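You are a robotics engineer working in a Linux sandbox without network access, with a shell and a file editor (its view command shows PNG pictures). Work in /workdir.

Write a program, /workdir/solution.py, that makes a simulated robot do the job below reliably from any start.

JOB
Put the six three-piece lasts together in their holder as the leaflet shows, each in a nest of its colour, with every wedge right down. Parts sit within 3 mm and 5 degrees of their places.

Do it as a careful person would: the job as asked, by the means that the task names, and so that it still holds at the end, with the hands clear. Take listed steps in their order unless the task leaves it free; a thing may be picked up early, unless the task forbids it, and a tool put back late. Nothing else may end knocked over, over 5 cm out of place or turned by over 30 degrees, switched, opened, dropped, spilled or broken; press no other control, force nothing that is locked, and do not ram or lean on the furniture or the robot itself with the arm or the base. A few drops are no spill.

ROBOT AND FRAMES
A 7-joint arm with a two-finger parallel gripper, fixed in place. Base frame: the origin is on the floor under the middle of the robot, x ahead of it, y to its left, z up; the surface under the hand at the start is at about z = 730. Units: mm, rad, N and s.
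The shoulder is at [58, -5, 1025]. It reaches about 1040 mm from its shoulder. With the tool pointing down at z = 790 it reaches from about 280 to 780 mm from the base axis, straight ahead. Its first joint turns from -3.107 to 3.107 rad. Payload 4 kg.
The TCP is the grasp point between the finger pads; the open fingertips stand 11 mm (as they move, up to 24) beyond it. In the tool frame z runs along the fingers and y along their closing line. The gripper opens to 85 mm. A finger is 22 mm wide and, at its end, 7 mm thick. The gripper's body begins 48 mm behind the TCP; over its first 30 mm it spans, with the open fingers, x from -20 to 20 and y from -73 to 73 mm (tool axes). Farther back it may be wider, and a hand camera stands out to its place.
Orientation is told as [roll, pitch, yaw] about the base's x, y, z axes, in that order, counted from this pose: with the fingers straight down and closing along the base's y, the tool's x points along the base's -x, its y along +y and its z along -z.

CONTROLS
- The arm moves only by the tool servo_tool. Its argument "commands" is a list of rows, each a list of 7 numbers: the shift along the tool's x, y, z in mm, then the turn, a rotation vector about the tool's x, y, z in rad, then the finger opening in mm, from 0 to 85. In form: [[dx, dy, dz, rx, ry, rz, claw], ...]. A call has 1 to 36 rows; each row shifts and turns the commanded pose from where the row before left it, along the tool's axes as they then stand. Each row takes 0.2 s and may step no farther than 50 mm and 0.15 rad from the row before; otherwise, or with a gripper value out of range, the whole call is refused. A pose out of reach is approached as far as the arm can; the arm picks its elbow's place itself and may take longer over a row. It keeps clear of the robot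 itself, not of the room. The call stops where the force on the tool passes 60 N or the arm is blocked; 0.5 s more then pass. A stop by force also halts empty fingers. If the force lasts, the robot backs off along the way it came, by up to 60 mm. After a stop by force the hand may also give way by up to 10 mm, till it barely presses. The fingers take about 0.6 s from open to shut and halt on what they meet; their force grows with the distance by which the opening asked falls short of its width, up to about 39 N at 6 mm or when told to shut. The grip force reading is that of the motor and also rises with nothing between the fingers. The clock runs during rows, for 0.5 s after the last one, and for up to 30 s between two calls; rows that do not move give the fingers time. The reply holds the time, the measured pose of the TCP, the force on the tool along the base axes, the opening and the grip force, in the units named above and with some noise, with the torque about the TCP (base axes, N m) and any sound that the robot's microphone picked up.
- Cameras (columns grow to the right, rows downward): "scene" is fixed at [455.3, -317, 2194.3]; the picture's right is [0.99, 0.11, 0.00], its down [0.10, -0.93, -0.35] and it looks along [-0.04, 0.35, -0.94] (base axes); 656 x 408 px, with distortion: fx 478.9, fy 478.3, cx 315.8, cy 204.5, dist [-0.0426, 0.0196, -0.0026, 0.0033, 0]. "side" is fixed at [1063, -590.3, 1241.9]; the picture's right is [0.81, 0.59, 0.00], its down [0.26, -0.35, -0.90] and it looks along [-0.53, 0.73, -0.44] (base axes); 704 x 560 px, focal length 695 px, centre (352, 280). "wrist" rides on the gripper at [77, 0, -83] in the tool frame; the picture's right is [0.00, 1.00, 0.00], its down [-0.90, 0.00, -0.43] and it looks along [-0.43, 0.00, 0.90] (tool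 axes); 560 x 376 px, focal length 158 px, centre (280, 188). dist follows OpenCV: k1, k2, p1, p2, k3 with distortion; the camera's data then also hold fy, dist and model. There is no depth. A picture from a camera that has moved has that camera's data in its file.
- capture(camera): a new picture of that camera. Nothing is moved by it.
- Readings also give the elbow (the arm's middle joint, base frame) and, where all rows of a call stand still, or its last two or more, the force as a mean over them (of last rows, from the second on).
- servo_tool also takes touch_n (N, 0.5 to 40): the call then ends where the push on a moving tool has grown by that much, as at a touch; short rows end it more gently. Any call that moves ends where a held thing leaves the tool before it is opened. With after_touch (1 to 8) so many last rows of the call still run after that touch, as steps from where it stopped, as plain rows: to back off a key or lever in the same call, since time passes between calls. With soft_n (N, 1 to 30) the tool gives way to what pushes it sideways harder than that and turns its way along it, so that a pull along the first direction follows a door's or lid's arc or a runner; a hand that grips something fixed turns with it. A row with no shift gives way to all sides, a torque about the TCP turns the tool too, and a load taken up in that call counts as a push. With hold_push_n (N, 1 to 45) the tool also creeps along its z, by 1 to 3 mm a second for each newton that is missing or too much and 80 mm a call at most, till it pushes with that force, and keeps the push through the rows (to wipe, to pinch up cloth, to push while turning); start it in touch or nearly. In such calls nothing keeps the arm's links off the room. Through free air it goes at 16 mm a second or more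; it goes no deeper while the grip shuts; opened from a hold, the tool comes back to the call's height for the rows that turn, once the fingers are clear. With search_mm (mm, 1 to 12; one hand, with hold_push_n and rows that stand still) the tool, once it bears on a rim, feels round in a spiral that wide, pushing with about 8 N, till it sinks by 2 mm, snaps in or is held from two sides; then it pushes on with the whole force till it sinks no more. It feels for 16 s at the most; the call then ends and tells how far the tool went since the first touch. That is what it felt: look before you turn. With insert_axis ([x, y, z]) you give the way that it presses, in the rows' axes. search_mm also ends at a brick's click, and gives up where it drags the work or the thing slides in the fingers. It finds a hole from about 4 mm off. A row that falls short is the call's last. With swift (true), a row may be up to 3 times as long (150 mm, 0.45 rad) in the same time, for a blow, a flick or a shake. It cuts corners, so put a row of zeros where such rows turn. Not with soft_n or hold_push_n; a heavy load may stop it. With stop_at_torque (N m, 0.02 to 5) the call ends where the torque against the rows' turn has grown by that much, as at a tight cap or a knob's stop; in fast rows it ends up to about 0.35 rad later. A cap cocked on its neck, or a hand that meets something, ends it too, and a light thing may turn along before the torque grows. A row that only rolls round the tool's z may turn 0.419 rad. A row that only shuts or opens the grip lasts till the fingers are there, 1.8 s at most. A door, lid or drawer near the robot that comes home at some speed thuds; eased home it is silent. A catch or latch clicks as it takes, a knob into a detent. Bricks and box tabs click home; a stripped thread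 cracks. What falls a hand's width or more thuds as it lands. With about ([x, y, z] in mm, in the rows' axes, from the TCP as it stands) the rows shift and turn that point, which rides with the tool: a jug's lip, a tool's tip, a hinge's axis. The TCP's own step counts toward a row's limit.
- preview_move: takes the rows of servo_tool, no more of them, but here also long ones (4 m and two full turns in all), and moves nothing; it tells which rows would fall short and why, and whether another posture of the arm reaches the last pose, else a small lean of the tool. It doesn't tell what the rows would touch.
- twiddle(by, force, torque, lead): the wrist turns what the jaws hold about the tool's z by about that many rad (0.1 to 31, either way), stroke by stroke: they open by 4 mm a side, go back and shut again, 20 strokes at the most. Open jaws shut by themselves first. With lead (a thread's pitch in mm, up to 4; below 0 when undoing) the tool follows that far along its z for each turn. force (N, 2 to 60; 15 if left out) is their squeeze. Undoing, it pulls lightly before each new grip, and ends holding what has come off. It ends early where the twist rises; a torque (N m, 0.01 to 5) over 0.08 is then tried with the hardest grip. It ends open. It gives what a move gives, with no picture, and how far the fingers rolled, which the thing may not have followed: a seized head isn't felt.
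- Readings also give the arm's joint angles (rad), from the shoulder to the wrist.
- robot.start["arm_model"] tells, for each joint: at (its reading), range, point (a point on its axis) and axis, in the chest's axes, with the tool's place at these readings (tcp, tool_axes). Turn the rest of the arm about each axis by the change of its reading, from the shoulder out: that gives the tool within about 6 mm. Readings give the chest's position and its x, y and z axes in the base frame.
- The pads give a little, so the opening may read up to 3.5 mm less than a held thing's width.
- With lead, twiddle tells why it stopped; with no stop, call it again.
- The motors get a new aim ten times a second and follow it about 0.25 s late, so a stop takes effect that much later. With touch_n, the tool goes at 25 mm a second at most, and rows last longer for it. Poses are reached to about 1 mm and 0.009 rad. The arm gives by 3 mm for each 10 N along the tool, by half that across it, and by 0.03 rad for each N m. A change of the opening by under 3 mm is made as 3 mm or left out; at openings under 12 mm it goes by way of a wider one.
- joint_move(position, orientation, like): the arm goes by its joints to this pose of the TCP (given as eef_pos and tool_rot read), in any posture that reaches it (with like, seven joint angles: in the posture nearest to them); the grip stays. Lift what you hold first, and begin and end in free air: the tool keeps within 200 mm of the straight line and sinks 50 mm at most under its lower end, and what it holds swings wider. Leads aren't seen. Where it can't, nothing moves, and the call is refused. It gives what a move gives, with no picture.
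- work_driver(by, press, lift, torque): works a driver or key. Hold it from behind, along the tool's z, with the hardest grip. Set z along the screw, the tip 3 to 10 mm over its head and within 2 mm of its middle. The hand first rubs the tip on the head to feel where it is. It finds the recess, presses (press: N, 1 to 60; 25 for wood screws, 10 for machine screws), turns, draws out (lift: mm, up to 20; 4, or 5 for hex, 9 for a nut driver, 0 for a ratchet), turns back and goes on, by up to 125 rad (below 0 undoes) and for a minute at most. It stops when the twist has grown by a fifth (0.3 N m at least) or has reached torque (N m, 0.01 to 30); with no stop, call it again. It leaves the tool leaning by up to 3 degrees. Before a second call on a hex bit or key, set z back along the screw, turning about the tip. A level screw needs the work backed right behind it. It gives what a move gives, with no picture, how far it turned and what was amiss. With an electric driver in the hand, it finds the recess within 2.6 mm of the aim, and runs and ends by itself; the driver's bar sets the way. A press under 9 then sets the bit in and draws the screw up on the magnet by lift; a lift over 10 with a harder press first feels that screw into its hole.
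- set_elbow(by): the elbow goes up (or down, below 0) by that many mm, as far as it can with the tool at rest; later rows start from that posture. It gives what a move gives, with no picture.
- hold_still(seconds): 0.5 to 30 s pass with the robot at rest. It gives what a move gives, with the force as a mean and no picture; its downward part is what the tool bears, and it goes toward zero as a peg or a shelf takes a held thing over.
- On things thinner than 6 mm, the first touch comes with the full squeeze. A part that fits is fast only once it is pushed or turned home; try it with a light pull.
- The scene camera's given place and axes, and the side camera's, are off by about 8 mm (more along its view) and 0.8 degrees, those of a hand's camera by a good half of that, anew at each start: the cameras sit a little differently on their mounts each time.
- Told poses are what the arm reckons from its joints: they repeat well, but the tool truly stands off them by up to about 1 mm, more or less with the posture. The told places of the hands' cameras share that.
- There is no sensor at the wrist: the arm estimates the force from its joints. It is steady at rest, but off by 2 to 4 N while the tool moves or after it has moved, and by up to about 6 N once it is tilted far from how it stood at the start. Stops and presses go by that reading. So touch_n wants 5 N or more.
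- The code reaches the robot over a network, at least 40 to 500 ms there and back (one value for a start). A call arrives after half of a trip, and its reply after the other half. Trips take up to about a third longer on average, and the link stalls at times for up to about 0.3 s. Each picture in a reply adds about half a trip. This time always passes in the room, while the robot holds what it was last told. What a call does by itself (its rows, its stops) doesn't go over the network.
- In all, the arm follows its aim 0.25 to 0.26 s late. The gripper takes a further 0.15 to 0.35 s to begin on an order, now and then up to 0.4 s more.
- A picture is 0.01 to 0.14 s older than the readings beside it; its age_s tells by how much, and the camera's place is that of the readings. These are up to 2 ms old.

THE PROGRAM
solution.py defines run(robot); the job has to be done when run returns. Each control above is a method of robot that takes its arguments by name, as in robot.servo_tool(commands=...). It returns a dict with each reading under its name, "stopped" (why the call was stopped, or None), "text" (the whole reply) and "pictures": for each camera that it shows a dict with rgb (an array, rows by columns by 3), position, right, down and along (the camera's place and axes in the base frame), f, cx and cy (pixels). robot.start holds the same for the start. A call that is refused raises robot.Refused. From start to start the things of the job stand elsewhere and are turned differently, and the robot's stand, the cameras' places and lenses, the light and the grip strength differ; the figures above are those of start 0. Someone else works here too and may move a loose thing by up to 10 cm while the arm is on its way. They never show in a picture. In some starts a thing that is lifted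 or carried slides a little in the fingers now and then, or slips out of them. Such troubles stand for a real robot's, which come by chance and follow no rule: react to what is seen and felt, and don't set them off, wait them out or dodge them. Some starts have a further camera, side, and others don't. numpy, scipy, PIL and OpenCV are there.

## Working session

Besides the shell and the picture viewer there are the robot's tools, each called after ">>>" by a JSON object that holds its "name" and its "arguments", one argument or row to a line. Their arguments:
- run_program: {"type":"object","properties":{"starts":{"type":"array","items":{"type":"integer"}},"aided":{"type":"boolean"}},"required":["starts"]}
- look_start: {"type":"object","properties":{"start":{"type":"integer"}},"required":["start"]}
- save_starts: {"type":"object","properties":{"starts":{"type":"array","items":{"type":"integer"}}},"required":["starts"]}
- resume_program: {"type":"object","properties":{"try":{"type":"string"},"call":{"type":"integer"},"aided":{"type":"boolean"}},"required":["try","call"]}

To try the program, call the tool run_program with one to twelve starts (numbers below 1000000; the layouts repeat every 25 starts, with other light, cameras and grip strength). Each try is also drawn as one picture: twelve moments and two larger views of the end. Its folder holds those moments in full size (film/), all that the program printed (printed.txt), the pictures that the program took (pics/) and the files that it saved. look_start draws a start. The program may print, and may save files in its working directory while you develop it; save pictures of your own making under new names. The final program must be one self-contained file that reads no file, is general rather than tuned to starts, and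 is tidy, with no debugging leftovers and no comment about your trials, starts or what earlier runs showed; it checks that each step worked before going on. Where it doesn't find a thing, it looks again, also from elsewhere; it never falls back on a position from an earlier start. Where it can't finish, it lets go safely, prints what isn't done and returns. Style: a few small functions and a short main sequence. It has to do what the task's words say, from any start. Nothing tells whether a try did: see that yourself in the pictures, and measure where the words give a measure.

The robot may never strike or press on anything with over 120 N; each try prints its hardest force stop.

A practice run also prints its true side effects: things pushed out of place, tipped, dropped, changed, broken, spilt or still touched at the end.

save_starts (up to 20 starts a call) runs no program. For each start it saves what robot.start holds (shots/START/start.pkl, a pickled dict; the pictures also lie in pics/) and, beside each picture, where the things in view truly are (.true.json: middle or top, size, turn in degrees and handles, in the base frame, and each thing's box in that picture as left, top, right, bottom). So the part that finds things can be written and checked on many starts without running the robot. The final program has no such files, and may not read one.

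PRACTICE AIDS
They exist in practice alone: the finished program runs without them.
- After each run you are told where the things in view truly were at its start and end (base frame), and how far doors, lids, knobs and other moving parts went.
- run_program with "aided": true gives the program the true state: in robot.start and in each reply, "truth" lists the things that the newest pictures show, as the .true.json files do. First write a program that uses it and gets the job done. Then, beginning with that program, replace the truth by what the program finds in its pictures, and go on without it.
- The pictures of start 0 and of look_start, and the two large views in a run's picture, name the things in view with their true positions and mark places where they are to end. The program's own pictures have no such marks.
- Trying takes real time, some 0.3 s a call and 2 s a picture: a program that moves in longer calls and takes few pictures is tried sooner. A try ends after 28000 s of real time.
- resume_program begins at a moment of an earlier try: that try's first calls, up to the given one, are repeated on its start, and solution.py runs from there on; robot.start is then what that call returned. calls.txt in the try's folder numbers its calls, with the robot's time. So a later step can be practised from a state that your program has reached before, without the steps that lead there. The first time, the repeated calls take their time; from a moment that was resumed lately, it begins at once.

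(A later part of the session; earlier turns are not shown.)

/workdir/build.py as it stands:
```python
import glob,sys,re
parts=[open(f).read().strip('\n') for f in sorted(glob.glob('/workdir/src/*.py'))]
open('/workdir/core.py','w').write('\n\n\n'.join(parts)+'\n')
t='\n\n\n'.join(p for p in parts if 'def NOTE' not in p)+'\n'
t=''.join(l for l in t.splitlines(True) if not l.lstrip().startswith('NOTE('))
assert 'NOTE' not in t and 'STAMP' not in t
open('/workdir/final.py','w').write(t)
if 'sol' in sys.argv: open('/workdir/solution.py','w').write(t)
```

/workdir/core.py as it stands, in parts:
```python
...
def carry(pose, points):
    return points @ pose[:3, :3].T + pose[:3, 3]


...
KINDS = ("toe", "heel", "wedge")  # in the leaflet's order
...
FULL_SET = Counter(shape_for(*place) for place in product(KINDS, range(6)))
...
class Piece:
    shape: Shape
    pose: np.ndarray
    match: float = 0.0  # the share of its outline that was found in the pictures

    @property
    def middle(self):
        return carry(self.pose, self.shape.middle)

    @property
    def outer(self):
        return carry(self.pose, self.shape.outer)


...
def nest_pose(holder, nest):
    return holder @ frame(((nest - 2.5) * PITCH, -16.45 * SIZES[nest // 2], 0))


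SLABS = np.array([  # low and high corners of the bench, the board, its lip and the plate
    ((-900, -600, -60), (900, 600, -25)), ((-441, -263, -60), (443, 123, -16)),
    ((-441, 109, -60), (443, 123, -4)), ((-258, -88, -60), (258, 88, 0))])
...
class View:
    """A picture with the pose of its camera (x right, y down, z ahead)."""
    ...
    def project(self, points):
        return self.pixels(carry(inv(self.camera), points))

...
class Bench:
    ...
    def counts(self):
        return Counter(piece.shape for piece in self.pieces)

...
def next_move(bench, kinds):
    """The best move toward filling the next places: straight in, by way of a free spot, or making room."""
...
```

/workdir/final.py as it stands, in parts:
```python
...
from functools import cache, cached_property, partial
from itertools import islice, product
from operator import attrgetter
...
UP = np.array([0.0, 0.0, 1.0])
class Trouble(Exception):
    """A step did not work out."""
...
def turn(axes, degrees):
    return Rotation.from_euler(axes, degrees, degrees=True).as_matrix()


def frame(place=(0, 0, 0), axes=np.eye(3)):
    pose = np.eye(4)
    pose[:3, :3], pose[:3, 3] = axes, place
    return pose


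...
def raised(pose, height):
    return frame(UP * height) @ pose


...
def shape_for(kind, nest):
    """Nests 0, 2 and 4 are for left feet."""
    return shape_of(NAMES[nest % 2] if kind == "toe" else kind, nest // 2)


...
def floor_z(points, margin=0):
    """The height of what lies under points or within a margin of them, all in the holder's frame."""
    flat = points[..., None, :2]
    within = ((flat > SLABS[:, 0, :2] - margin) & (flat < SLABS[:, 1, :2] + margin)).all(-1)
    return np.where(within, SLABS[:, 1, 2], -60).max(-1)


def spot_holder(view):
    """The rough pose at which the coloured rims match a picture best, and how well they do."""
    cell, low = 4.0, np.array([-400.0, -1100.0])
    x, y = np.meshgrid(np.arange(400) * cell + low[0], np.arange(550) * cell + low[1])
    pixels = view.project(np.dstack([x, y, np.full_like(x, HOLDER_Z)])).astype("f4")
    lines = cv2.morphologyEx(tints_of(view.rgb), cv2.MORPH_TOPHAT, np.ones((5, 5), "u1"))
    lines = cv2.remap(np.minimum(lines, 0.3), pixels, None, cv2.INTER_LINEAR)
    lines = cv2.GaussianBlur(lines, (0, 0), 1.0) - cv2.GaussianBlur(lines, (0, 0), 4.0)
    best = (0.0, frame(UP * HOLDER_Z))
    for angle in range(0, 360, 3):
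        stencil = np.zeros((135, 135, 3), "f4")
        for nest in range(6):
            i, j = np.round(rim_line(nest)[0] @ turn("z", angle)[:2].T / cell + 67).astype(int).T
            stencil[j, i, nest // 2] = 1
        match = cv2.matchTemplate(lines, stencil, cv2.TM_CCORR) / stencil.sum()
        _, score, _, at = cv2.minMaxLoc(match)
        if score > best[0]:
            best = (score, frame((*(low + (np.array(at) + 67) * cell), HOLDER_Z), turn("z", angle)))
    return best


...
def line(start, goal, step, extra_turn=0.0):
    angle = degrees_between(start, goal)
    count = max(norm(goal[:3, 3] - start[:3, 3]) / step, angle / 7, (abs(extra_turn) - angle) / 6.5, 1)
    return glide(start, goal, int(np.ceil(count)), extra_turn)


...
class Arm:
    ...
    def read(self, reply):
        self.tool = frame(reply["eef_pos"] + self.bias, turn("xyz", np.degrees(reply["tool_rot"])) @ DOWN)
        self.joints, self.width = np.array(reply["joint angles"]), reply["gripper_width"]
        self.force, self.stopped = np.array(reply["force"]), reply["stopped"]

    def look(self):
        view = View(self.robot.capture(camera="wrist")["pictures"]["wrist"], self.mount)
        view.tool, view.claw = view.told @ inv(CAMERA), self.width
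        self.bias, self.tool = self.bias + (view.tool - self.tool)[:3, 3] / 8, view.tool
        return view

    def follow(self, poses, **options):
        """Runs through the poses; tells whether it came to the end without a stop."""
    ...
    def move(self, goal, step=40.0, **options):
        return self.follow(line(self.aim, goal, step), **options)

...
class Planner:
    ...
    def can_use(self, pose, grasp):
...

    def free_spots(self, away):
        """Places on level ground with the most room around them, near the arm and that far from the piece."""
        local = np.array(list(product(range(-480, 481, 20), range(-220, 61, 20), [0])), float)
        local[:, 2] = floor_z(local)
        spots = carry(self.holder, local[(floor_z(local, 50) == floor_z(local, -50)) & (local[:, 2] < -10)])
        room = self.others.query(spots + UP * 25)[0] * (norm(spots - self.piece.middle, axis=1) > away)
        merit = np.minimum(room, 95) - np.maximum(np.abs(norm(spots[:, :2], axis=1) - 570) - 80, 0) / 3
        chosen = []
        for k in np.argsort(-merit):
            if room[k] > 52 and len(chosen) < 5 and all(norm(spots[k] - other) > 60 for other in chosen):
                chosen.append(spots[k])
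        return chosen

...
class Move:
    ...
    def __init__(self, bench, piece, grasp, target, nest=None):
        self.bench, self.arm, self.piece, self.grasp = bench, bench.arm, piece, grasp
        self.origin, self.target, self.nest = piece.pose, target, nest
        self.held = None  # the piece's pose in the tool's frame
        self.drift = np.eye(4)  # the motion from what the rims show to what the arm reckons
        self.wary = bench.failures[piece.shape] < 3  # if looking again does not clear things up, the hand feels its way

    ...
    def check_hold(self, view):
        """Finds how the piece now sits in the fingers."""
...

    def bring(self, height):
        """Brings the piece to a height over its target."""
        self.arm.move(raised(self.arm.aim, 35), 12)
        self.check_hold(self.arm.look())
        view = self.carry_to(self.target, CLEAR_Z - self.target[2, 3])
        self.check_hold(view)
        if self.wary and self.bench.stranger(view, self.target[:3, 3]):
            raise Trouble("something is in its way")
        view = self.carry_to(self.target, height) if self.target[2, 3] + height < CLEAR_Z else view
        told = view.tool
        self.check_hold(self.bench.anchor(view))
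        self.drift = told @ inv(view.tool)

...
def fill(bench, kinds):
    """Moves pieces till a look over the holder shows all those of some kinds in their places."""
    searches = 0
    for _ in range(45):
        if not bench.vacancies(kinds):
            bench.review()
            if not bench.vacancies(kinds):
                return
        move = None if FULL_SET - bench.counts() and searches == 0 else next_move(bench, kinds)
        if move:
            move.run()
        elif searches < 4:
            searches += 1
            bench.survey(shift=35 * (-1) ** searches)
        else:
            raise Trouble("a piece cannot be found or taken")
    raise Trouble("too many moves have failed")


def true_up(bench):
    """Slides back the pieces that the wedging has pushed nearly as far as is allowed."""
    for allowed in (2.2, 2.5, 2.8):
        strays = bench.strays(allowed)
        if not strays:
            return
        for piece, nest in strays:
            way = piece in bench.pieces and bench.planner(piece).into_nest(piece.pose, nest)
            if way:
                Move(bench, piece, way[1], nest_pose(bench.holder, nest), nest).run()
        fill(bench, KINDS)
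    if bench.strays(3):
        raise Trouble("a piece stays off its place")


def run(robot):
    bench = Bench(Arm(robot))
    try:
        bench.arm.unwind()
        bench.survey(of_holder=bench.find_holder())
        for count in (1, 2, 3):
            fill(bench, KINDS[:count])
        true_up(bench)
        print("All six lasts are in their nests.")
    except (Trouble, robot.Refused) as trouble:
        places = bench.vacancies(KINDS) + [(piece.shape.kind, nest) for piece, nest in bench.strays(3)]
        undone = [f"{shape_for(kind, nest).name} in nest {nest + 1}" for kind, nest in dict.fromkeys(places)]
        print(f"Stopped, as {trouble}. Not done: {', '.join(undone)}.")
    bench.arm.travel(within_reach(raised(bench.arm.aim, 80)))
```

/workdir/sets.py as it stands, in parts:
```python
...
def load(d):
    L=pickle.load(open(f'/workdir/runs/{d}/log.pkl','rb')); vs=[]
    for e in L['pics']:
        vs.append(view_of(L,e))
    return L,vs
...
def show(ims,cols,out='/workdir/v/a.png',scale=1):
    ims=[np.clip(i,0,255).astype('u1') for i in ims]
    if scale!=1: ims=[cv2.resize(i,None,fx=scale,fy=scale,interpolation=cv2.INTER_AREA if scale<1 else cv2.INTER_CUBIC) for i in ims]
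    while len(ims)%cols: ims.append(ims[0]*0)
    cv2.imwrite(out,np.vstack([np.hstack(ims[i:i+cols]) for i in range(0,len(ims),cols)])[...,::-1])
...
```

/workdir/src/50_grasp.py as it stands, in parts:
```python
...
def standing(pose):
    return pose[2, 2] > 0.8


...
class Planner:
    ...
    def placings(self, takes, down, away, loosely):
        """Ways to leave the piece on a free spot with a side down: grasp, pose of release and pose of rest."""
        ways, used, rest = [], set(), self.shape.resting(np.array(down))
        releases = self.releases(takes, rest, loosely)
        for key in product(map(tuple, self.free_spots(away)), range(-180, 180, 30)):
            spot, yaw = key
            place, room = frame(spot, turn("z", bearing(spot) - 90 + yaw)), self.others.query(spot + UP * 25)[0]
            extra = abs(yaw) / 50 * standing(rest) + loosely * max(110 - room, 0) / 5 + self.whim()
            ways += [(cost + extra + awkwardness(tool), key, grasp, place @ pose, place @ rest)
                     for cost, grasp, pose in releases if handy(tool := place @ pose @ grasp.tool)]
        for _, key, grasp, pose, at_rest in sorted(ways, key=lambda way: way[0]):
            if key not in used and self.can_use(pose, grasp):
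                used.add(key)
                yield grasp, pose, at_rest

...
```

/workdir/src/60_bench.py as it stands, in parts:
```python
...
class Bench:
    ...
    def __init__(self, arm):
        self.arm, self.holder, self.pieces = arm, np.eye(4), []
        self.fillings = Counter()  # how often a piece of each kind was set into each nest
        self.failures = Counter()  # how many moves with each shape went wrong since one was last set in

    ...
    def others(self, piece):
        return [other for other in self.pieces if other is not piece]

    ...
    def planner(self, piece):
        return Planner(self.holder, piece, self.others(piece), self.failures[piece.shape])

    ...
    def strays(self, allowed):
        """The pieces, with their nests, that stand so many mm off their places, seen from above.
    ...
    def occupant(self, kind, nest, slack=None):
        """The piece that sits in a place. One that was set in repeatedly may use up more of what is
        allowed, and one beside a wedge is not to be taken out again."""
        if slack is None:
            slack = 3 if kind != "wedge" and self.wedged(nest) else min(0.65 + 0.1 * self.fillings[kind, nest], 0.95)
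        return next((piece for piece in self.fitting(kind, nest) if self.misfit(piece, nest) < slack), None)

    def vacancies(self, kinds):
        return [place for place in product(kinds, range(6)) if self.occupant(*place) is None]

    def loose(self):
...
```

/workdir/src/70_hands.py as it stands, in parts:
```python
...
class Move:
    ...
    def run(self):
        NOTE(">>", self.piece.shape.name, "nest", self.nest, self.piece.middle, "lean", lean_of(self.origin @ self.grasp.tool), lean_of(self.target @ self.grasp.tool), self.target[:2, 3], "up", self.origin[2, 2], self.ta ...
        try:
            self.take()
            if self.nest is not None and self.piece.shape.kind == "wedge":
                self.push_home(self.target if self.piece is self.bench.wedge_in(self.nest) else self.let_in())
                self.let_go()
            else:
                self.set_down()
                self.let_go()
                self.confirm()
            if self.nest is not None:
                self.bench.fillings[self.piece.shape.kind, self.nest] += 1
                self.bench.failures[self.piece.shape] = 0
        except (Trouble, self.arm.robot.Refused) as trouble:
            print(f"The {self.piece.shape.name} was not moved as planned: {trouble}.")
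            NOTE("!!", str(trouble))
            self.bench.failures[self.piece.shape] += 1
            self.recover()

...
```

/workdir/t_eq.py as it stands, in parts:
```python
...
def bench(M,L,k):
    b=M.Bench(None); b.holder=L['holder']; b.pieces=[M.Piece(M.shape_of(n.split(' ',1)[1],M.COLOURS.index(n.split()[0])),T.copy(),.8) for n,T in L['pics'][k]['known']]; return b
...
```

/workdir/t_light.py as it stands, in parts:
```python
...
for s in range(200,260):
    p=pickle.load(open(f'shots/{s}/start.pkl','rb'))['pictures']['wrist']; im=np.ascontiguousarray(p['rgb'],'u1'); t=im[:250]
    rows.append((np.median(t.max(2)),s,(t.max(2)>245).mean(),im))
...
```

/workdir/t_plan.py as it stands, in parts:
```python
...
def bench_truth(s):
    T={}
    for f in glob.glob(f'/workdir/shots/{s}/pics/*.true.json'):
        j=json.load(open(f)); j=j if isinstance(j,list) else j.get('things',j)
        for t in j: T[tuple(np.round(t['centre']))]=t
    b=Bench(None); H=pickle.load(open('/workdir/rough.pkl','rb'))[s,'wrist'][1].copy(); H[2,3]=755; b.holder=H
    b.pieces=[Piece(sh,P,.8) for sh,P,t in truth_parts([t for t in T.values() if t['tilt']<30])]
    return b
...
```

```bash
cd /workdir && for f in $(grep -l "it slipped" runs/*/notes.txt); do echo "== $f"; grep -E ">>|!!" $f | grep -B1 -A3 "it slipped" | cut -c1-110; done | head -120
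```

```text
== runs/018_start0/notes.txt
122|437 >> blue heel nest 5 [726.3 -181.3 765.4] lean 0.22 0.01 [753.9 114.6] up 1.00 1.00 c 1.33
124|456 !! it slipped out
128|467 >> green heel nest 1 [105.7 477.8 752.9] lean 0.50 0.01 [519.9 351.0] up 1.00 1.00 c 1.41
133|497 >> yellow heel nest 3 [628.0 -12.4 765.1] lean 0.69 0.01 [637.0 232.8] up 1.00 1.00 c 2.02
138|521 >> yellow heel nest 2 [312.5 291.1 764.1] lean 0.41 0.01 [578.1 291.6] up 1.00 1.00 c 2.02
--
176|686 >> blue wedge nest 4 [458.9 219.5 769.4] lean 0.63 0.01 [695.0 173.3] up 1.00 1.00 c 0.48
178|696 !! it slipped out
182|705 >> green wedge nest 1 [577.7 133.7 766.1] lean 0.62 0.01 [519.9 351.0] up 1.00 1.00 c 0.68
186|734 >> blue wedge nest 4 [489.6 67.6 769.2] lean 1.00 0.01 [695.0 173.3] up 1.00 1.00 c 0.48
190|764 >> green wedge nest 0 [424.2 286.7 766.8] lean 2.08 0.01 [461.0 409.7] up 1.00 1.00 c 0.68
== runs/018_start18/notes.txt
44|141 >> blue right toe nest 5 [378.5 533.7 758.6] lean 20.08 20.00 [791.2 221.4] up 1.00 1.00 c 11.13
47|161 !! it slipped out
51|170 >> blue right toe nest 5 [811.8 242.2 774.7] lean 20.42 20.00 [791.2 221.4] up 1.00 1.00 c 10.63
56|192 >> green left toe nest None [331.7 669.7 756.1] lean 4.63 5.00 [325.1 621.2] up 1.00 1.00 c 3.01
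61|229 >> green left toe nest 0 [359.2 621.0 756.5] lean 15.18 15.00 [498.7 516.9] up 1.00 1.00 c 6.17
== runs/019_start18/notes.txt
59|248 >> green right toe nest None [884.7 170.7 756.3] lean 25.49 25.00 [368.4 535.5] up 1.00 1.00 c 14.40
61|268 !! it slipped out
96|383 >> green right toe nest 1 [612.8 420.2 775.1] lean 0.88 5.01 [557.4 458.0] up 1.00 1.00 c 6.03
101|409 >> yellow left toe nest None [973.1 16.4 750.1] lean 40.58 40.00 [389.9 602.8] up 1.00 1.00 c 3.11
106|444 >> yellow left toe nest 2 [373.1 633.9 757.8] lean 5.01 5.01 [615.6 398.6] up 1.00 1.00 c 6.84
== runs/019_start28/notes.txt
85|390 >> yellow heel nest 3 [604.7 -30.6 764.1] lean 0.78 0.02 [603.9 266.8] up 1.00 1.00 c 1.29
87|410 !! it slipped out
91|420 >> green heel nest 1 [241.8 535.7 761.5] lean 0.32 0.02 [487.0 385.1] up 1.00 1.00 c 1.41
96|451 >> blue heel nest 5 [529.9 12.1 765.2] lean 0.46 0.02 [720.7 148.4] up 1.00 1.00 c 1.33
101|477 >> blue heel nest 4 [209.8 645.9 756.2] lean 0.78 0.02 [661.9 207.2] up 1.00 1.00 c 1.33
== runs/019_start31/notes.txt
35|92 >> blue left toe nest 4 [697.4 21.7 759.2] lean 0.51 0.03 [659.0 278.1] up 1.00 1.00 c 3.60
37|139 !! it slipped out
41|149 >> yellow right toe nest 3 [223.0 445.3 757.8] lean 0.81 0.03 [601.0 337.7] up 1.00 1.00 c 6.00
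46|176 >> blue left toe nest 4 [694.2 218.3 778.4] lean 7.03 0.03 [659.0 278.1] up 0.99 1.00 c 3.60
51|198 >> yellow left toe nest 2 [772.8 -44.1 758.2] lean 5.22 5.01 [542.1 396.4] up 1.00 1.00 c 6.84
--
96|419 >> blue heel nest 5 [711.0 -106.6 765.1] lean 0.26 0.03 [717.9 219.4] up 1.00 1.00 c 1.33
98|447 !! it slipped out
102|456 >> green heel nest None [987.2 47.9 753.2] lean 44.87 45.00 [320.9 535.6] up 1.00 1.00 c 1.80
107|493 >> green heel nest 1 [299.2 548.0 761.8] lean 0.11 0.03 [484.0 455.8] up 1.00 1.00 c 1.41
112|518 >> blue heel nest None [655.6 211.2 774.6] lean 20.51 50.00 [175.4 533.8] up -0.01 0.94 c 2.53
--
170|836 >> yellow wedge nest 3 [551.3 148.4 767.0] lean 0.61 0.03 [601.0 337.7] up 1.00 1.00 c 0.54
172|851 !! it slipped out
203|937 >> blue wedge nest 5 [457.8 198.0 768.9] lean 5.11 5.01 [717.9 219.4] up 1.00 1.00 c 0.49
207|979 >> yellow wedge nest 3 [387.8 257.0 767.0] lean 0.24 0.03 [601.0 337.7] up 1.00 1.00 c 0.54
== runs/019_start37/notes.txt
70|312 >> blue right toe nest None [358.9 441.5 759.8] lean 0.36 0.00 [609.8 -38.0] up 1.00 1.00 c 3.04
72|343 !! it slipped out
76|358 >> blue right toe nest 5 [341.3 429.3 759.8] lean 10.25 10.01 [755.2 113.0] up 1.00 1.00 c 9.69
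91|410 >> yellow heel nest 3 [567.6 1.0 763.7] lean 0.21 0.03 [638.4 231.3] up 1.00 1.00 c 1.29
96|435 >> blue heel nest 5 [675.3 -135.7 765.5] lean 0.52 0.03 [755.2 113.0] up 1.00 1.00 c 1.33
== runs/021_start36/notes.txt
40|148 >> green left toe nest 0 [290.4 673.7 756.2] lean 15.28 15.01 [393.3 479.6] up 1.00 1.00 c 6.17
42|167 !! it slipped
46|177 >> green left toe nest 0 [343.2 610.1 756.2] lean 9.93 9.99 [393.3 479.6] up 1.00 1.00 c 5.52
51|206 >> blue right toe nest 5 [208.2 586.4 758.7] lean 0.21 0.02 [685.8 184.1] up 1.00 1.00 c 8.11
56|234 >> green right toe nest None [796.6 105.5 756.2] lean 10.02 10.00 [268.2 580.5] up 1.00 1.00 c 3.05
--
66|295 >> yellow left toe nest None [894.4 33.6 754.7] lean 31.39 35.00 [266.1 579.2] up 0.98 1.00 c 3.76
68|322 !! it slipped
72|336 >> yellow left toe nest 2 [280.0 614.8 758.1] lean 4.63 4.99 [510.2 361.3] up 1.00 1.00 c 5.72
77|359 >> blue left toe nest None [817.8 -45.0 754.6] lean 11.59 25.00 [265.0 576.9] up 0.97 1.00 c 3.96
82|393 >> blue left toe nest 4 [282.5 610.3 758.9] lean 0.29 0.02 [627.0 242.9] up 1.00 1.00 c 3.60
84|410 !! it slipped
88|419 >> blue left toe nest 4 [282.8 633.8 759.4] lean 4.76 4.99 [627.0 242.9] up 1.00 1.00 c 3.65
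103|464 >> yellow heel nest 3 [268.3 291.2 763.8] lean 0.38 0.02 [569.0 302.5] up 1.00 1.00 c 1.29
108|495 >> green heel nest 1 [63.4 477.2 762.7] lean 0.78 0.02 [452.1 420.8] up 1.00 1.00 c 1.41
== runs/021_start42/notes.txt
105|426 >> yellow heel nest 2 [286.0 302.9 762.1] lean 0.36 0.01 [543.7 255.2] up 1.00 1.00 c 1.29
107|444 !! it slipped
111|453 >> blue heel nest 4 [178.8 383.1 765.2] lean 0.54 0.01 [660.6 136.9] up 1.00 1.00 c 1.33
116|480 >> green heel nest 0 [178.7 539.4 753.5] lean 0.22 0.01 [426.7 373.5] up 1.00 1.00 c 1.41
121|504 >> blue heel nest 5 [627.1 -22.9 766.2] lean 0.52 0.01 [719.4 78.2] up 1.00 1.00 c 1.62
--
159|669 >> blue wedge nest 4 [424.2 183.1 767.6] lean 0.39 0.01 [660.6 136.9] up 1.00 1.00 c 0.48
161|682 !! it slipped
165|691 >> green wedge nest 0 [549.2 67.4 765.2] lean 1.52 0.01 [426.7 373.5] up 1.00 1.00 c 0.68
167|710 !! it slipped
171|722 >> blue wedge nest 5 [459.9 56.1 768.5] lean 0.54 0.01 [719.4 78.2] up 1.00 1.00 c 0.48
175|757 >> yellow wedge nest 2 [584.1 23.7 766.5] lean 0.49 0.01 [543.7 255.2] up 1.00 1.00 c 0.54
179|784 >> yellow wedge nest 3 [414.1 109.2 767.1] lean 0.99 0.01 [602.5 196.5] up 1.00 1.00 c 0.54
== runs/022_start45/notes.txt
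100|452 >> yellow heel nest 2 [249.8 274.6 763.9] lean 4.72 5.01 [507.6 290.1] up 1.00 1.00 c 1.34
102|468 !! it slipped
106|482 >> green heel nest None [906.7 29.0 761.8] lean 30.37 30.00 [203.9 477.9] up 1.00 1.00 c 1.57
111|528 >> green heel nest 0 [194.1 454.7 761.7] lean 0.12 0.03 [390.7 408.4] up 1.00 1.00 c 1.41
113|545 !! it slipped
117|555 >> green heel nest None [374.0 402.5 774.2] lean 15.53 60.00 [278.1 435.7] up -0.08 0.94 c 13.11
120|606 !! it slipped
124|620 >> green heel nest None [252.6 352.2 758.7] lean 32.69 40.00 [653.0 -70.8] up -0.20 0.87 c 1.62
132|692 >> green heel nest 0 [650.3 -79.5 762.9] lean 5.70 4.99 [390.7 408.4] up 1.00 1.00 c 1.40
137|719 >> yellow heel nest None [285.4 282.0 760.1] lean 23.23 50.00 [271.1 500.5] up -0.20 0.87 c 1.29
== runs/023_start35/notes.txt
99|449 >> green heel nest 1 [166.9 493.8 762.2] lean 0.29 0.01 [451.6 421.5] up 1.00 1.00 c 1.41
101|468 !! it slipped
105|477 >> yellow heel nest 3 [222.6 385.3 764.3] lean 0.42 0.01 [568.5 303.2] up 1.00 1.00 c 1.29
110|510 >> green heel nest 1 [835.2 -54.9 752.5] lean 20.52 19.99 [451.6 421.5] up 1.00 1.00 c 1.84
112|530 !! it slipped
116|545 >> green heel nest None [327.2 407.1 756.8] lean 19.10 60.00 [226.7 529.5] up -0.07 -0.04 c 0.56
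124|611 >> green heel nest None [893.7 27.6 746.9] lean 62.75 10.00 [684.4 31.6] up -0.05 0.94 c 11.18
132|662 >> green heel nest 1 [674.2 13.1 762.1] lean 5.33 4.99 [451.6 421.5] up 1.00 1.00 c 1.40
== runs/023_start49/notes.txt
40|153 >> yellow right toe nest 3 [288.4 447.8 758.0] lean 0.56 0.02 [604.2 268.0] up 1.00 1.00 c 6.00
42|175 !! it slipped
46|186 >> green left toe nest 0 [256.2 600.0 756.0] lean 9.55 9.99 [428.4 445.0] up 1.00 1.00 c 5.52
51|215 >> yellow right toe nest 3 [529.9 320.2 777.7] lean 0.30 0.02 [604.2 268.0] up 1.00 1.00 c 6.00
53|231 !! it slipped
57|244 >> blue right toe nest 5 [393.1 562.5 758.8] lean 5.09 5.01 [721.0 149.7] up 1.00 1.00 c 7.77
62|272 >> yellow right toe nest 3 [536.2 312.3 778.1] lean 4.88 4.99 [604.2 268.0] up 1.00 1.00 c 6.20
64|289 !! it slipped
68|301 >> green right toe nest 1 [830.1 -33.2 755.9] lean 14.98 15.01 [487.2 386.2] up 1.00 1.00 c 7.92
73|329 >> yellow right toe nest 3 [561.2 322.9 777.4] lean 4.57 0.02 [604.2 268.0] up 1.00 1.00 c 6.00
75|345 !! it slipped
79|356 >> yellow right toe nest 3 [592.4 311.1 777.5] lean 4.62 4.99 [604.2 268.0] up 1.00 1.00 c 6.20
84|380 >> yellow left toe nest None [850.6 132.8 758.0] lean 20.10 20.00 [353.3 547.1] up 1.00 1.00 c 4.14
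86|403 !! it slipped
94|434 >> yellow left toe nest None [843.2 118.4 757.6] lean 15.31 15.00 [255.1 419.2] up 1.00 1.00 c 4.13
99|465 >> yellow left toe nest 2 [275.2 449.4 757.6] lean 4.68 4.99 [545.4 326.8] up 1.00 1.00 c 5.72
```

```bash
cd /workdir && cat > t_edge.py <<'E'
from t_plan import *
rows=[]
for s in range(25):
    b=bench_truth(s)
    for p in b.pieces:
        l=carry(inv(b.holder),p.middle); rows.append((s,KINDS.index(p.shape.kind),l[0],l[1]))
R=np.array(rows)
for k in range(3):
    r=R[R[:,1]==k]; print(KINDS[k],len(r),'v',np.percentile(r[:,3],[0,10,25,50,75,100]).round(),'u',np.percentile(r[:,2],[0,10,25,50,75,90,100]).round())
im=np.full((520,1300,3),255,'u1')
f=lambda u,v:(int(650+u),int(150-v))
for lo,hi in SLABS[1:]: cv2.rectangle(im,f(*lo[:2]),f(*hi[:2]),(0,0,0),1)
for s,k,u,v in R: cv2.circle(im,f(u,v),3,[(255,0,0),(0,160,0),(0,0,255)][int(k)],-1)
# rectified scene pictures
ims=[im]
for s in (0,23):
    b=bench_truth(s); st=pickle.load(open(f'shots/{s}/start.pkl','rb')); v=View(st['pictures']['scene'])
    x,y=np.meshgrid(np.arange(1300)-650.,150.-np.arange(520))
    px=v.project(carry(b.holder,np.dstack([x,y,np.full_like(x,-25)]))).astype('f4')
    r=cv2.remap(st['pictures']['scene']['rgb'],px,None,cv2.INTER_LINEAR).copy()
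    for lo,hi in SLABS[1:]: cv2.rectangle(r,f(*lo[:2]),f(*hi[:2]),(255,0,255),1)
    cv2.rectangle(r,f(-570,-280),f(570,130),(255,0,0),1)
    ims.append(r)
show(ims,1)
E
python3 t_edge.py
```

```text
toe 150 v [-259. -177. -111.  -57.   22.   82.] u [-528. -462. -356.   -1.  420.  493.  525.]
heel 121 v [-268. -257. -238. -203. -128.   86.] u [-524. -482. -388. -209.  248.  427.  523.]
wedge 125 v [-267. -241. -221. -180. -151. -129.] u [-202. -161.  -47.   42.   90.  149.  213.]
```

View /workdir/v/a.png

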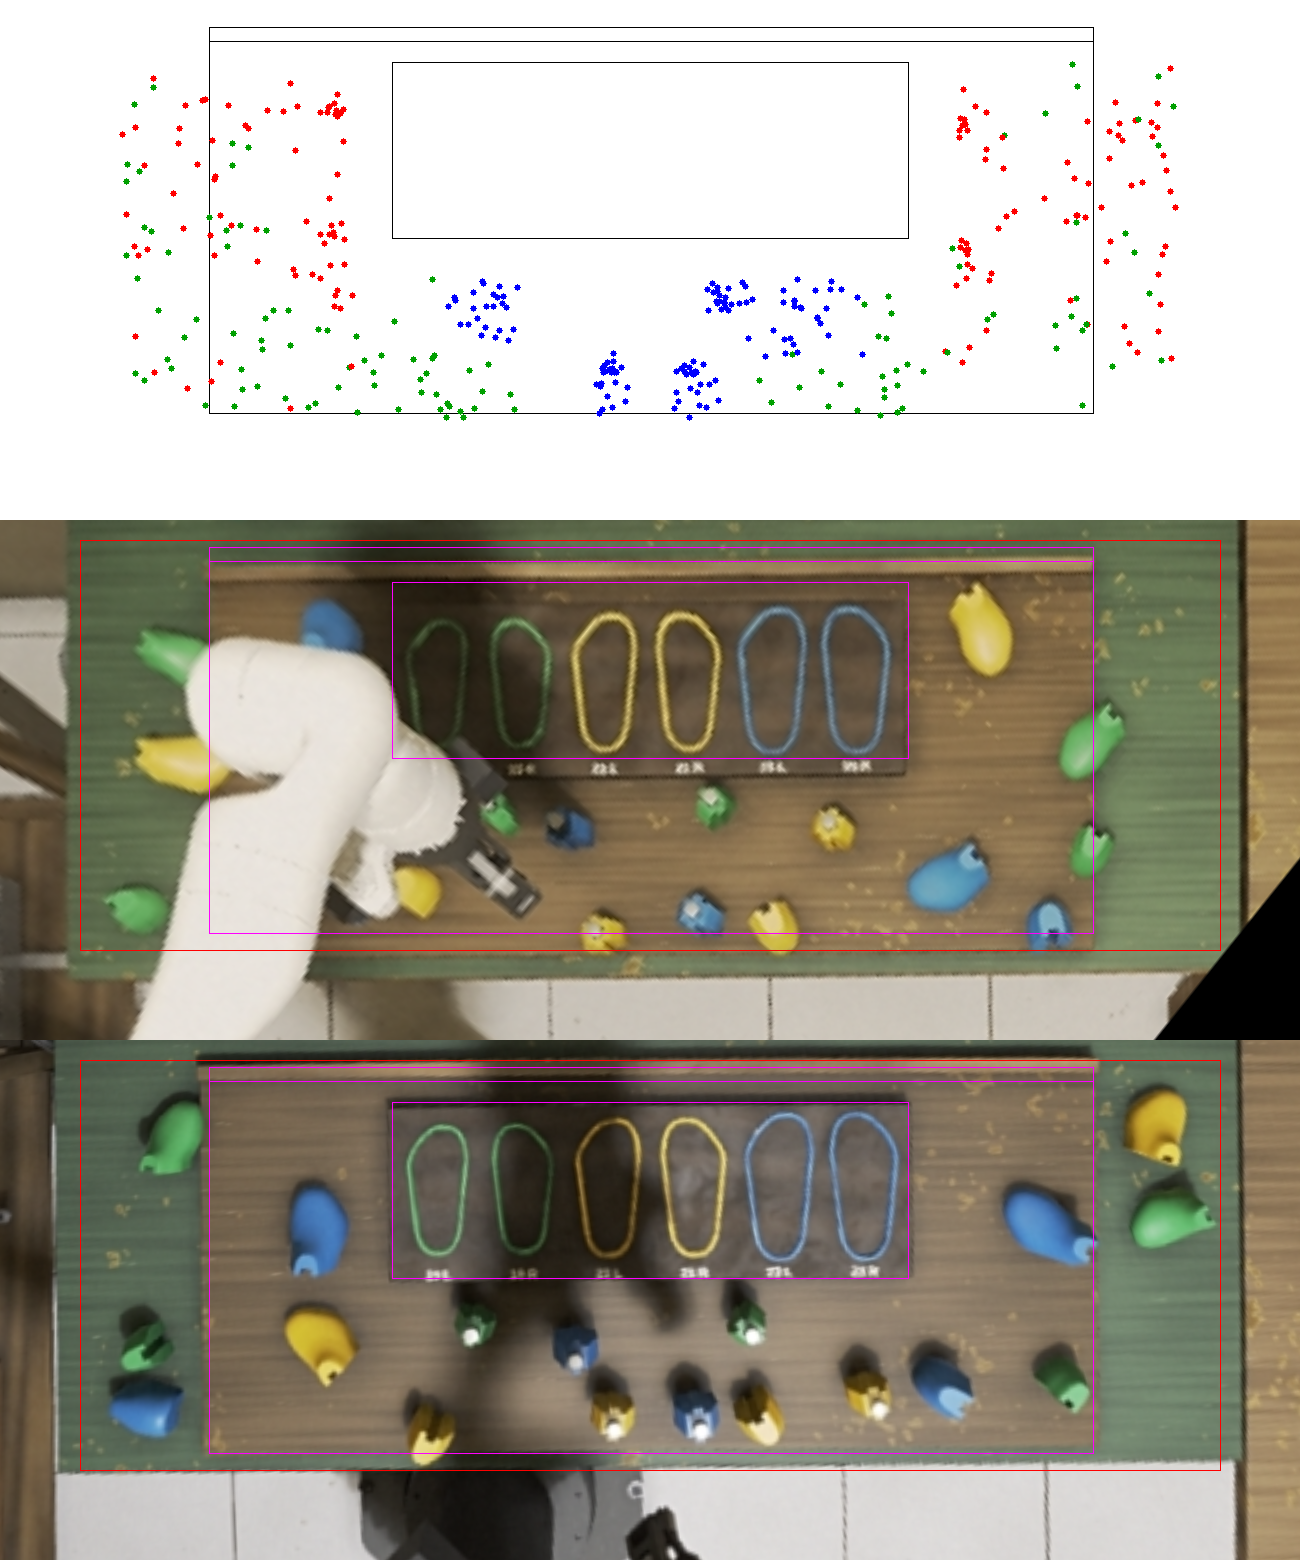

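```bash
cd /workdir && cp final.py final_041.py && rm -rf src_041 && cp -r src src_041 && python3 - <<'E'
def sub(f,a,b):
    t=open(f).read(); assert t.count(a)==1,(f,a,t.count(a)); open(f,'w').write(t.replace(a,b))

sub('src/20_holder.py','''def spot_holder(view):''','''def leeway(points):
    """How far points in the holder's frame lie from the bench's edge, or 130 mm if that is less."""
    return np.minimum(np.minimum(590 - np.abs(points[..., 0]), points[..., 1] + 283), 130)


def spot_holder(view):''')

sub('src/50_grasp.py','''    def free_spots(self, away):
        """Places on level ground with the most room around them, near the arm and that far from the piece."""
        local = np.array(list(product(range(-480, 481, 20), range(-220, 61, 20), [0])), float)
        local[:, 2] = floor_z(local)
        spots = carry(self.holder, local[(floor_z(local, 50) == floor_z(local, -50)) & (local[:, 2] < -10)])
        room = self.others.query(spots + UP * 25)[0] * (norm(spots - self.piece.middle, axis=1) > away)
        merit = np.minimum(room, 95) - np.maximum(np.abs(norm(spots[:, :2], axis=1) - 570) - 80, 0) / 3
''','''    def can_pass(self, pose, grasp):
        body = carry(pose, np.r_[self.shape.skin[::3], self.shape.outer])
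        local = carry(inv(self.holder), body)
        aloft = (local[:, 2] > floor_z(local, 10) + 5).all()
        return aloft and self.others.query(body, distance_upper_bound=12)[0].min() > 12 and self.can_use(pose, grasp)

    def inward(self, pose, grasp):
        """The level shift, through free room, that takes the held piece farthest from the bench's edge."""
        def merit(shift):
            return leeway(carry(inv(self.holder), carry(pose, self.shape.middle) + shift)) - norm(shift) / 8

        shifts = [np.zeros(3)]
        for direction in turn("z", np.arange(0, 181, 15)[:, None])[:, :, 0] @ self.holder[:3, :3].T:
            lane = np.arange(0, 121, 10)[:, None] * direction
            lane = lane[1:np.argmax([*map(merit, lane)]) + 1]
            shifts += takewhile(lambda shift: self.can_pass(frame(shift) @ pose, grasp), lane)
        return max(shifts, key=merit)

    def free_spots(self, away):
        """Places on level ground with the most room around them, near the arm and that far from the piece."""
        local = np.array(list(product(range(-480, 481, 20), range(-220, 61, 20), [0])), float)
        local[:, 2] = floor_z(local)
        local = local[(floor_z(local, 50) == floor_z(local, -50)) & (local[:, 2] < -10)]
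        spots = carry(self.holder, local)
        room = self.others.query(spots + UP * 25)[0] * (norm(spots - self.piece.middle, axis=1) > away)
        merit = np.minimum(room, 95) + (leeway(local) - np.maximum(np.abs(norm(spots[:, :2], axis=1) - 570) - 80, 0)) / 3
''')
sub('src/00_head.py','from itertools import islice, product','from itertools import islice, product, takewhile')

sub('src/70_hands.py','''    def bring(self, height):
        """Brings the piece to a height over its target."""
        self.arm.move(raised(self.arm.aim, 35), 12)
        self.check_hold(self.arm.look())
''','''    def lift(self):
        """Lifts the piece a little. One near the bench's edge is taken inward while it is still low."""
        low = raised(self.arm.aim, 18)
        inside = frame(self.inward) @ low
        lane = line(low, inside, 25) if self.inward.any() else []
        self.arm.follow(line(self.arm.aim, low, 12) + lane + line(inside, raised(inside, 17), 12))
        self.piece.pose = self.arm.tool @ self.held
        self.check_hold(self.arm.look())

    def bring(self, height):
        """Brings the piece to a height over its target."""
        self.lift()
''')
sub('src/70_hands.py','''        self.held = None  # the piece's pose in the tool's frame
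''','''        self.inward = bench.planner(piece).inward(raised(piece.pose, 18), grasp)
        self.held = None  # the piece's pose in the tool's frame
''')
sub('src/70_hands.py','"c", self.grasp.cost)','"c", self.grasp.cost, "in", self.inward)')

sub('src/60_bench.py','''        self.fillings = Counter()''','''        self.nests = [*range(6)]  # those that have not been given up
        self.fillings = Counter()''')
sub('src/60_bench.py','''        return [place for place in product(kinds, range(6)) if self.occupant(*place) is None]
''','''        return [place for place in product(kinds, self.nests) if self.occupant(*place) is None]

    def undone(self):
        empty = [place for place in product(KINDS, range(6)) if self.occupant(*place) is None]
        places = dict.fromkeys(empty + [(piece.shape.kind, nest) for piece, nest in self.strays(3)])
        return [f"{shape_for(kind, nest).name} in nest {nest + 1}" for kind, nest in places]
''')
sub('src/80_main.py','''    """Moves pieces till a look over the holder shows all those of some kinds in their places."""''',
'''    """Moves pieces till a look over the holder shows all those of some kinds in their places.
    A nest for which no piece can be had is given up."""''')
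sub('src/80_main.py','''            raise Trouble("a piece cannot be found or taken")
''','''            kind, nest = bench.vacancies(kinds)[0]
            print(f"No {shape_for(kind, nest).name} can be found or taken for nest {nest + 1}.")
            bench.nests.remove(nest)
''')
sub('src/80_main.py','''        fill(bench, KINDS)
    if bench.strays(3):
        raise Trouble("a piece stays off its place")
''','''        fill(bench, KINDS)
''')
sub('src/80_main.py','''        print("All six lasts are in their nests.")
    except (Trouble, robot.Refused) as trouble:
        places = bench.vacancies(KINDS) + [(piece.shape.kind, nest) for piece, nest in bench.strays(3)]
        undone = [f"{shape_for(kind, nest).name} in nest {nest + 1}" for kind, nest in dict.fromkeys(places)]
        print(f"Stopped, as {trouble}. Not done: {', '.join(undone)}.")
''','''    except (Trouble, robot.Refused) as trouble:
        print(f"Stopped, as {trouble}.")
    undone = bench.undone()
    print(f"Not done: {', '.join(undone)}." if undone else "All six lasts are in their nests.")
''')
E
python3 build.py && awk 'length>124' final.py; tail -55 final.py; cat dev2.py | head -60
```

```text
    for piece, nest in ready + [(piece, None) for piece in dict.fromkeys(in_the_way)]:
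        way = bench.planner(piece).via_free_spot(nest)
        if way:
            return Move(bench, piece, *way)
    return None


def fill(bench, kinds):
    """Moves pieces till a look over the holder shows all those of some kinds in their places.
    A nest for which no piece can be had is given up."""
    searches = 0
    for _ in range(45):
        if not bench.vacancies(kinds):
            bench.review()
            if not bench.vacancies(kinds):
                return
        move = None if FULL_SET - bench.counts() and searches == 0 else next_move(bench, kinds)
        if move:
            move.run()
        elif searches < 4:
            searches += 1
            bench.survey(shift=35 * (-1) ** searches)
        else:
            kind, nest = bench.vacancies(kinds)[0]
            print(f"No {shape_for(kind, nest).name} can be found or taken for nest {nest + 1}.")
            bench.nests.remove(nest)
    raise Trouble("too many moves have failed")


def true_up(bench):
    """Slides back the pieces that the wedging has pushed nearly as far as is allowed."""
    for allowed in (2.2, 2.5, 2.8):
        strays = bench.strays(allowed)
        if not strays:
            return
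        for piece, nest in strays:
            way = piece in bench.pieces and bench.planner(piece).into_nest(piece.pose, nest)
            if way:
                Move(bench, piece, way[1], nest_pose(bench.holder, nest), nest).run()
        fill(bench, KINDS)


def run(robot):
    bench = Bench(Arm(robot))
    try:
        bench.arm.unwind()
        bench.survey(of_holder=bench.find_holder())
        for count in (1, 2, 3):
            fill(bench, KINDS[:count])
        true_up(bench)
    except (Trouble, robot.Refused) as trouble:
        print(f"Stopped, as {trouble}.")
    undone = bench.undone()
    print(f"Not done: {', '.join(undone)}." if undone else "All six lasts are in their nests.")
    bench.arm.travel(within_reach(raised(bench.arm.aim, 80)))
from core import *
import pickle,time,faulthandler,resource
class Rec:
    """wraps the robot, keeps the latest truth and logs calls"""
    def __init__(s,robot): s.r=robot; s.start=robot.start; s.Refused=robot.Refused; s.truth=robot.start.get('truth'); s.last=robot.start; s.pics=[]
    def __getattr__(s,n):
        def f(**k):
            if not hasattr(Rec,'hang'): Rec.hang=open('hang.txt','w'); Rec.t=(time.time(),time.process_time())
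            if time.time()-Rec.t[0]>25: print('long',len(s.pics),round(time.time()-Rec.t[0]),round(time.process_time()-Rec.t[1]),resource.getrusage(0).ru_maxrss//1000,file=Rec.hang,flush=True)
            x=getattr(s.r,n)(**k)
            Rec.t=(time.time(),time.process_time()); faulthandler.dump_traceback_later(100,repeat=True,file=Rec.hang)
            if 'truth' in x: s.truth=x['truth']
            if n=='capture': s.pics.append(dict(pic=x['pictures'][k['camera']],cam=k['camera'],truth=s.truth,width=s.last['gripper_width'],last={k:v for k,v in s.last.items() if k not in('pictures','truth')}))
            elif 'eef_pos' in x: s.last=x
            return x
        return f
np.set_printoptions(precision=2,suppress=True,linewidth=170)
```

```bash
cd /workdir && cat > t_in.py <<'E'
from t_plan import *
for s in map(int,sys.argv[1:]):
    b=bench_truth(s); out=[]; parks=[]
    for sh,c in (FULL_SET-b.counts()).items():
        for k,nest in [pl for pl in product(KINDS,range(6)) if shape_for(*pl) is sh][:c]: b.pieces.append(Piece(sh,nest_pose(b.holder,nest))) if k!='wedge' else None
    tm=0
    for n in range(60):
        if not b.vacancies(KINDS): break
        m=next_move(b,KINDS)
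        if m is None: break
        t=time.time(); b.planner(m.piece).inward(raised(m.piece.pose,18),m.grasp); tm=max(tm,time.time()-t)
        L=lambda p: float(leeway(carry(inv(b.holder),p)))
        a,z=L(m.piece.middle),L(m.piece.middle+m.inward)
        if a<110: out.append(f'{m.piece.shape.kind[0]}{a:.0f}>{z:.0f}')
        if m.nest is None: parks.append(round(L(m.target[:3,3])))
        m.piece.pose=m.target
    print(s,' '.join(out),'| parks',parks,'| left',len(b.vacancies(KINDS)),'%.1fs'%tm,flush=True)
E
nproc; seq 0 24 | OMP_NUM_THREADS=1 xargs -n 7 -P 4 python3 t_in.py | sort -n
```

```text
2
0 t81>130 h59>130 h31>111 h74>130 h65>130 h102>130 w40>130 w23>130 | parks [130, 130, 130] | left 1 0.5s
1 t81>130 t73>130 h24>130 h26>130 h73>130 w72>130 w72>130 | parks [130, 130, 130] | left 1 0.5s
2 h35>130 h36>130 h103>130 h53>130 h106>130 w27>130 w104>130 w25>130 | parks [119] | left 1 0.5s
3 t87>117 t89>129 h63>130 h79>129 h63>123 w45>130 w47>130 | parks [130, 130, 130, 130] | left 1 0.4s
4 t106>130 t83>130 t83>130 t93>130 t65>130 t83>130 t78>130 h27>130 h20>130 h64>129 h47>116 w52>130 w103>130 w20>130 w95>130 | parks [56, 50, 130, 53, 130] | left 1 0.2s
5 h39>99 h27>130 w16>130 w61>130 w103>130 | parks [130, 130, 130] | left 1 0.2s
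6 t103>130 t66>130 t108>130 t45>130 h17>130 h30>130 h67>130 h66>130 w58>130 w89>130 w50>130 | parks [130, 130] | left 1 0.2s
7 t70>110 t98>130 h61>130 h63>130 h79>129 h78>130 w49>130 w109>129 w80>130 | parks [] | left 1 0.4s
8 t82>130 t80>130 h24>130 h22>130 h43>130 h85>130 w106>130 w61>130 w79>129 w25>130 | parks [130, 111, 130, 130] | left 1 0.4s
9 t66>130 t88>130 h40>130 h108>130 h56>130 h74>130 w67>130 w45>130 | parks [108] | left 1 0.6s
10 t70>130 t61>130 t82>130 t104>130 h78>130 w65>130 w108>130 w65>130 w93>130 | parks [98] | left 1 0.4s
11 h41>130 h27>130 h87>130 h43>130 h72>129 w62>130 w62>130 | parks [130, 130] | left 1 0.5s
12 t76>130 t82>112 h45>103 h15>130 h84>130 w59>130 w31>130 | parks [130, 130] | left 1 0.3s
13 t78>118 t71>130 h24>130 h30>130 h108>130 h28>112 w68>130 w97>130 w67>130 | parks [130, 130, 97, 130] | left 1 0.4s
14 t74>130 h24>130 h99>129 h81>130 h97>130 w32>130 w94>130 w64>130 w109>129 | parks [106, 130, 130] | left 1 0.6s
15 t85>130 t85>111 h74>130 h102>130 h91>130 w40>130 w64>130 | parks [101, 130, 130] | left 1 0.5s
16 t90>130 h16>120 w50>130 w80>130 w62>130 | parks [112, 130, 130] | left 1 0.4s
17 t62>130 h48>130 h93>130 h91>130 h108>130 w60>130 w65>130 | parks [130, 101] | left 1 0.3s
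18 t24>130 t108>130 h59>79 h96>130 h67>130 h96>130 w48>130 w97>130 w65>130 | parks [130, 130, 130, 130, 130] | left 1 0.3s
19 t51>130 h61>130 h93>130 h67>130 h48>130 w48>130 w96>130 w37>130 | parks [130, 130, 130, 130] | left 1 0.2s
20 t75>130 t76>130 h73>130 h68>130 h78>130 w31>130 w71>130 | parks [130, 130] | left 1 0.2s
21 h25>129 h52>129 h61>130 h102>130 w61>130 w92>130 w60>130 | parks [130, 130, 130, 130] | left 1 0.5s
22 t74>130 t69>130 h80>130 h94>129 h68>128 h45>130 h27>130 w61>130 w77>130 w61>130 | parks [130, 130] | left 1 0.5s
23 t69>109 t82>126 h38>130 h98>130 h53>130 h84>119 w62>129 w62>130 w79>130 | parks [130, 130, 130] | left 1 0.4s
24 h21>130 h21>130 h46>130 h68>130 h81>120 w26>130 w65>130 | parks [118, 130] | left 1 0.4s
```

```bash
cd /workdir && python3 - <<'E'
def sub(f,a,b):
    t=open(f).read(); assert t.count(a)==1,(f,a,t.count(a)); open(f,'w').write(t.replace(a,b))
sub('src/50_grasp.py','''            extra = abs(yaw) / 50 * standing(rest) + loosely * max(110 - room, 0) / 5 + self.whim()
''','''            extra = abs(yaw) / 50 * standing(rest) + loosely * max(110 - room, 0) / 5 + self.whim()
            extra -= leeway(carry(inv(self.holder), place[:3, 3])) / 15
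''')
E
python3 build.py; OMP_NUM_THREADS=1 python3 t_in.py 4 10 13 18; ls runs | tail -30 | tr '\n' ' '; cat runs/036_start73/solution.py | head -50
```

```text
4 t106>130 t93>130 t65>130 t78>130 h27>130 h20>130 h64>129 h47>116 w52>130 w103>130 w20>130 w95>130 | parks [130, 130, 130, 130, 130] | left 1 0.2s
10 t70>130 t61>130 t82>130 t104>130 h78>130 w65>130 w108>130 w65>130 w93>130 | parks [116] | left 1 0.2s
13 t78>118 t71>130 h24>130 h30>130 h108>130 h28>112 w68>130 w97>130 w67>130 | parks [130, 130, 130, 130] | left 1 0.2s
18 t24>130 t108>130 h59>79 h96>130 h67>130 h96>130 w48>130 w97>130 w65>130 | parks [130, 130, 130, 130, 130] | left 1 0.2s
036_start256 036_start72 036_start73 036_start74 037_start300 037_start301 037_start302 037_start303 037_start304 037_start305 038_start70 039_start306 039_start307 039_start308 039_start309 039_start310 039_start311 040_start312 040_start313 040_start314 040_start315 040_start316 040_start317 041_start318 041_start319 041_start320 041_start321 041_start322 041_start323 041_start324 import sys; sys.path.insert(0,'/workdir')
from sets import *
import core
def run(robot):
    robot=Rec(robot); B=[]; log=[]
    class Bn(core.Bench):
        def __init__(s,a): super().__init__(a); B.append(s)
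    core.Bench=Bn
    look=core.Arm.look
    def lk(s):
        v=look(s); e=robot.pics[-1]; e['known']=[(p.shape.name,p.pose.copy()) for p in B[0].pieces]; e['tag']=sys._getframe(1).f_code.co_name; return v
    core.Arm.look=lk
    core.STAMP=lambda: f"{len(robot.pics)}|{robot.last['time']:.0f}"
    try: core.run(robot)
    finally:
        b=B[0]
        for e in robot.pics: e['pic']=dict(e['pic'],rgb=cv2.imencode('.png',e['pic']['rgb'])[1])
        pickle.dump(dict(pics=robot.pics,holder=b.holder,mount=b.arm.mount,known=[(p.shape.name,p.pose) for p in b.pieces]),open('log.pkl','wb'))
```

```bash
cd /workdir && cp runs/036_start73/solution.py harness.py && cp harness.py solution.py
```

```text
(no output)
```

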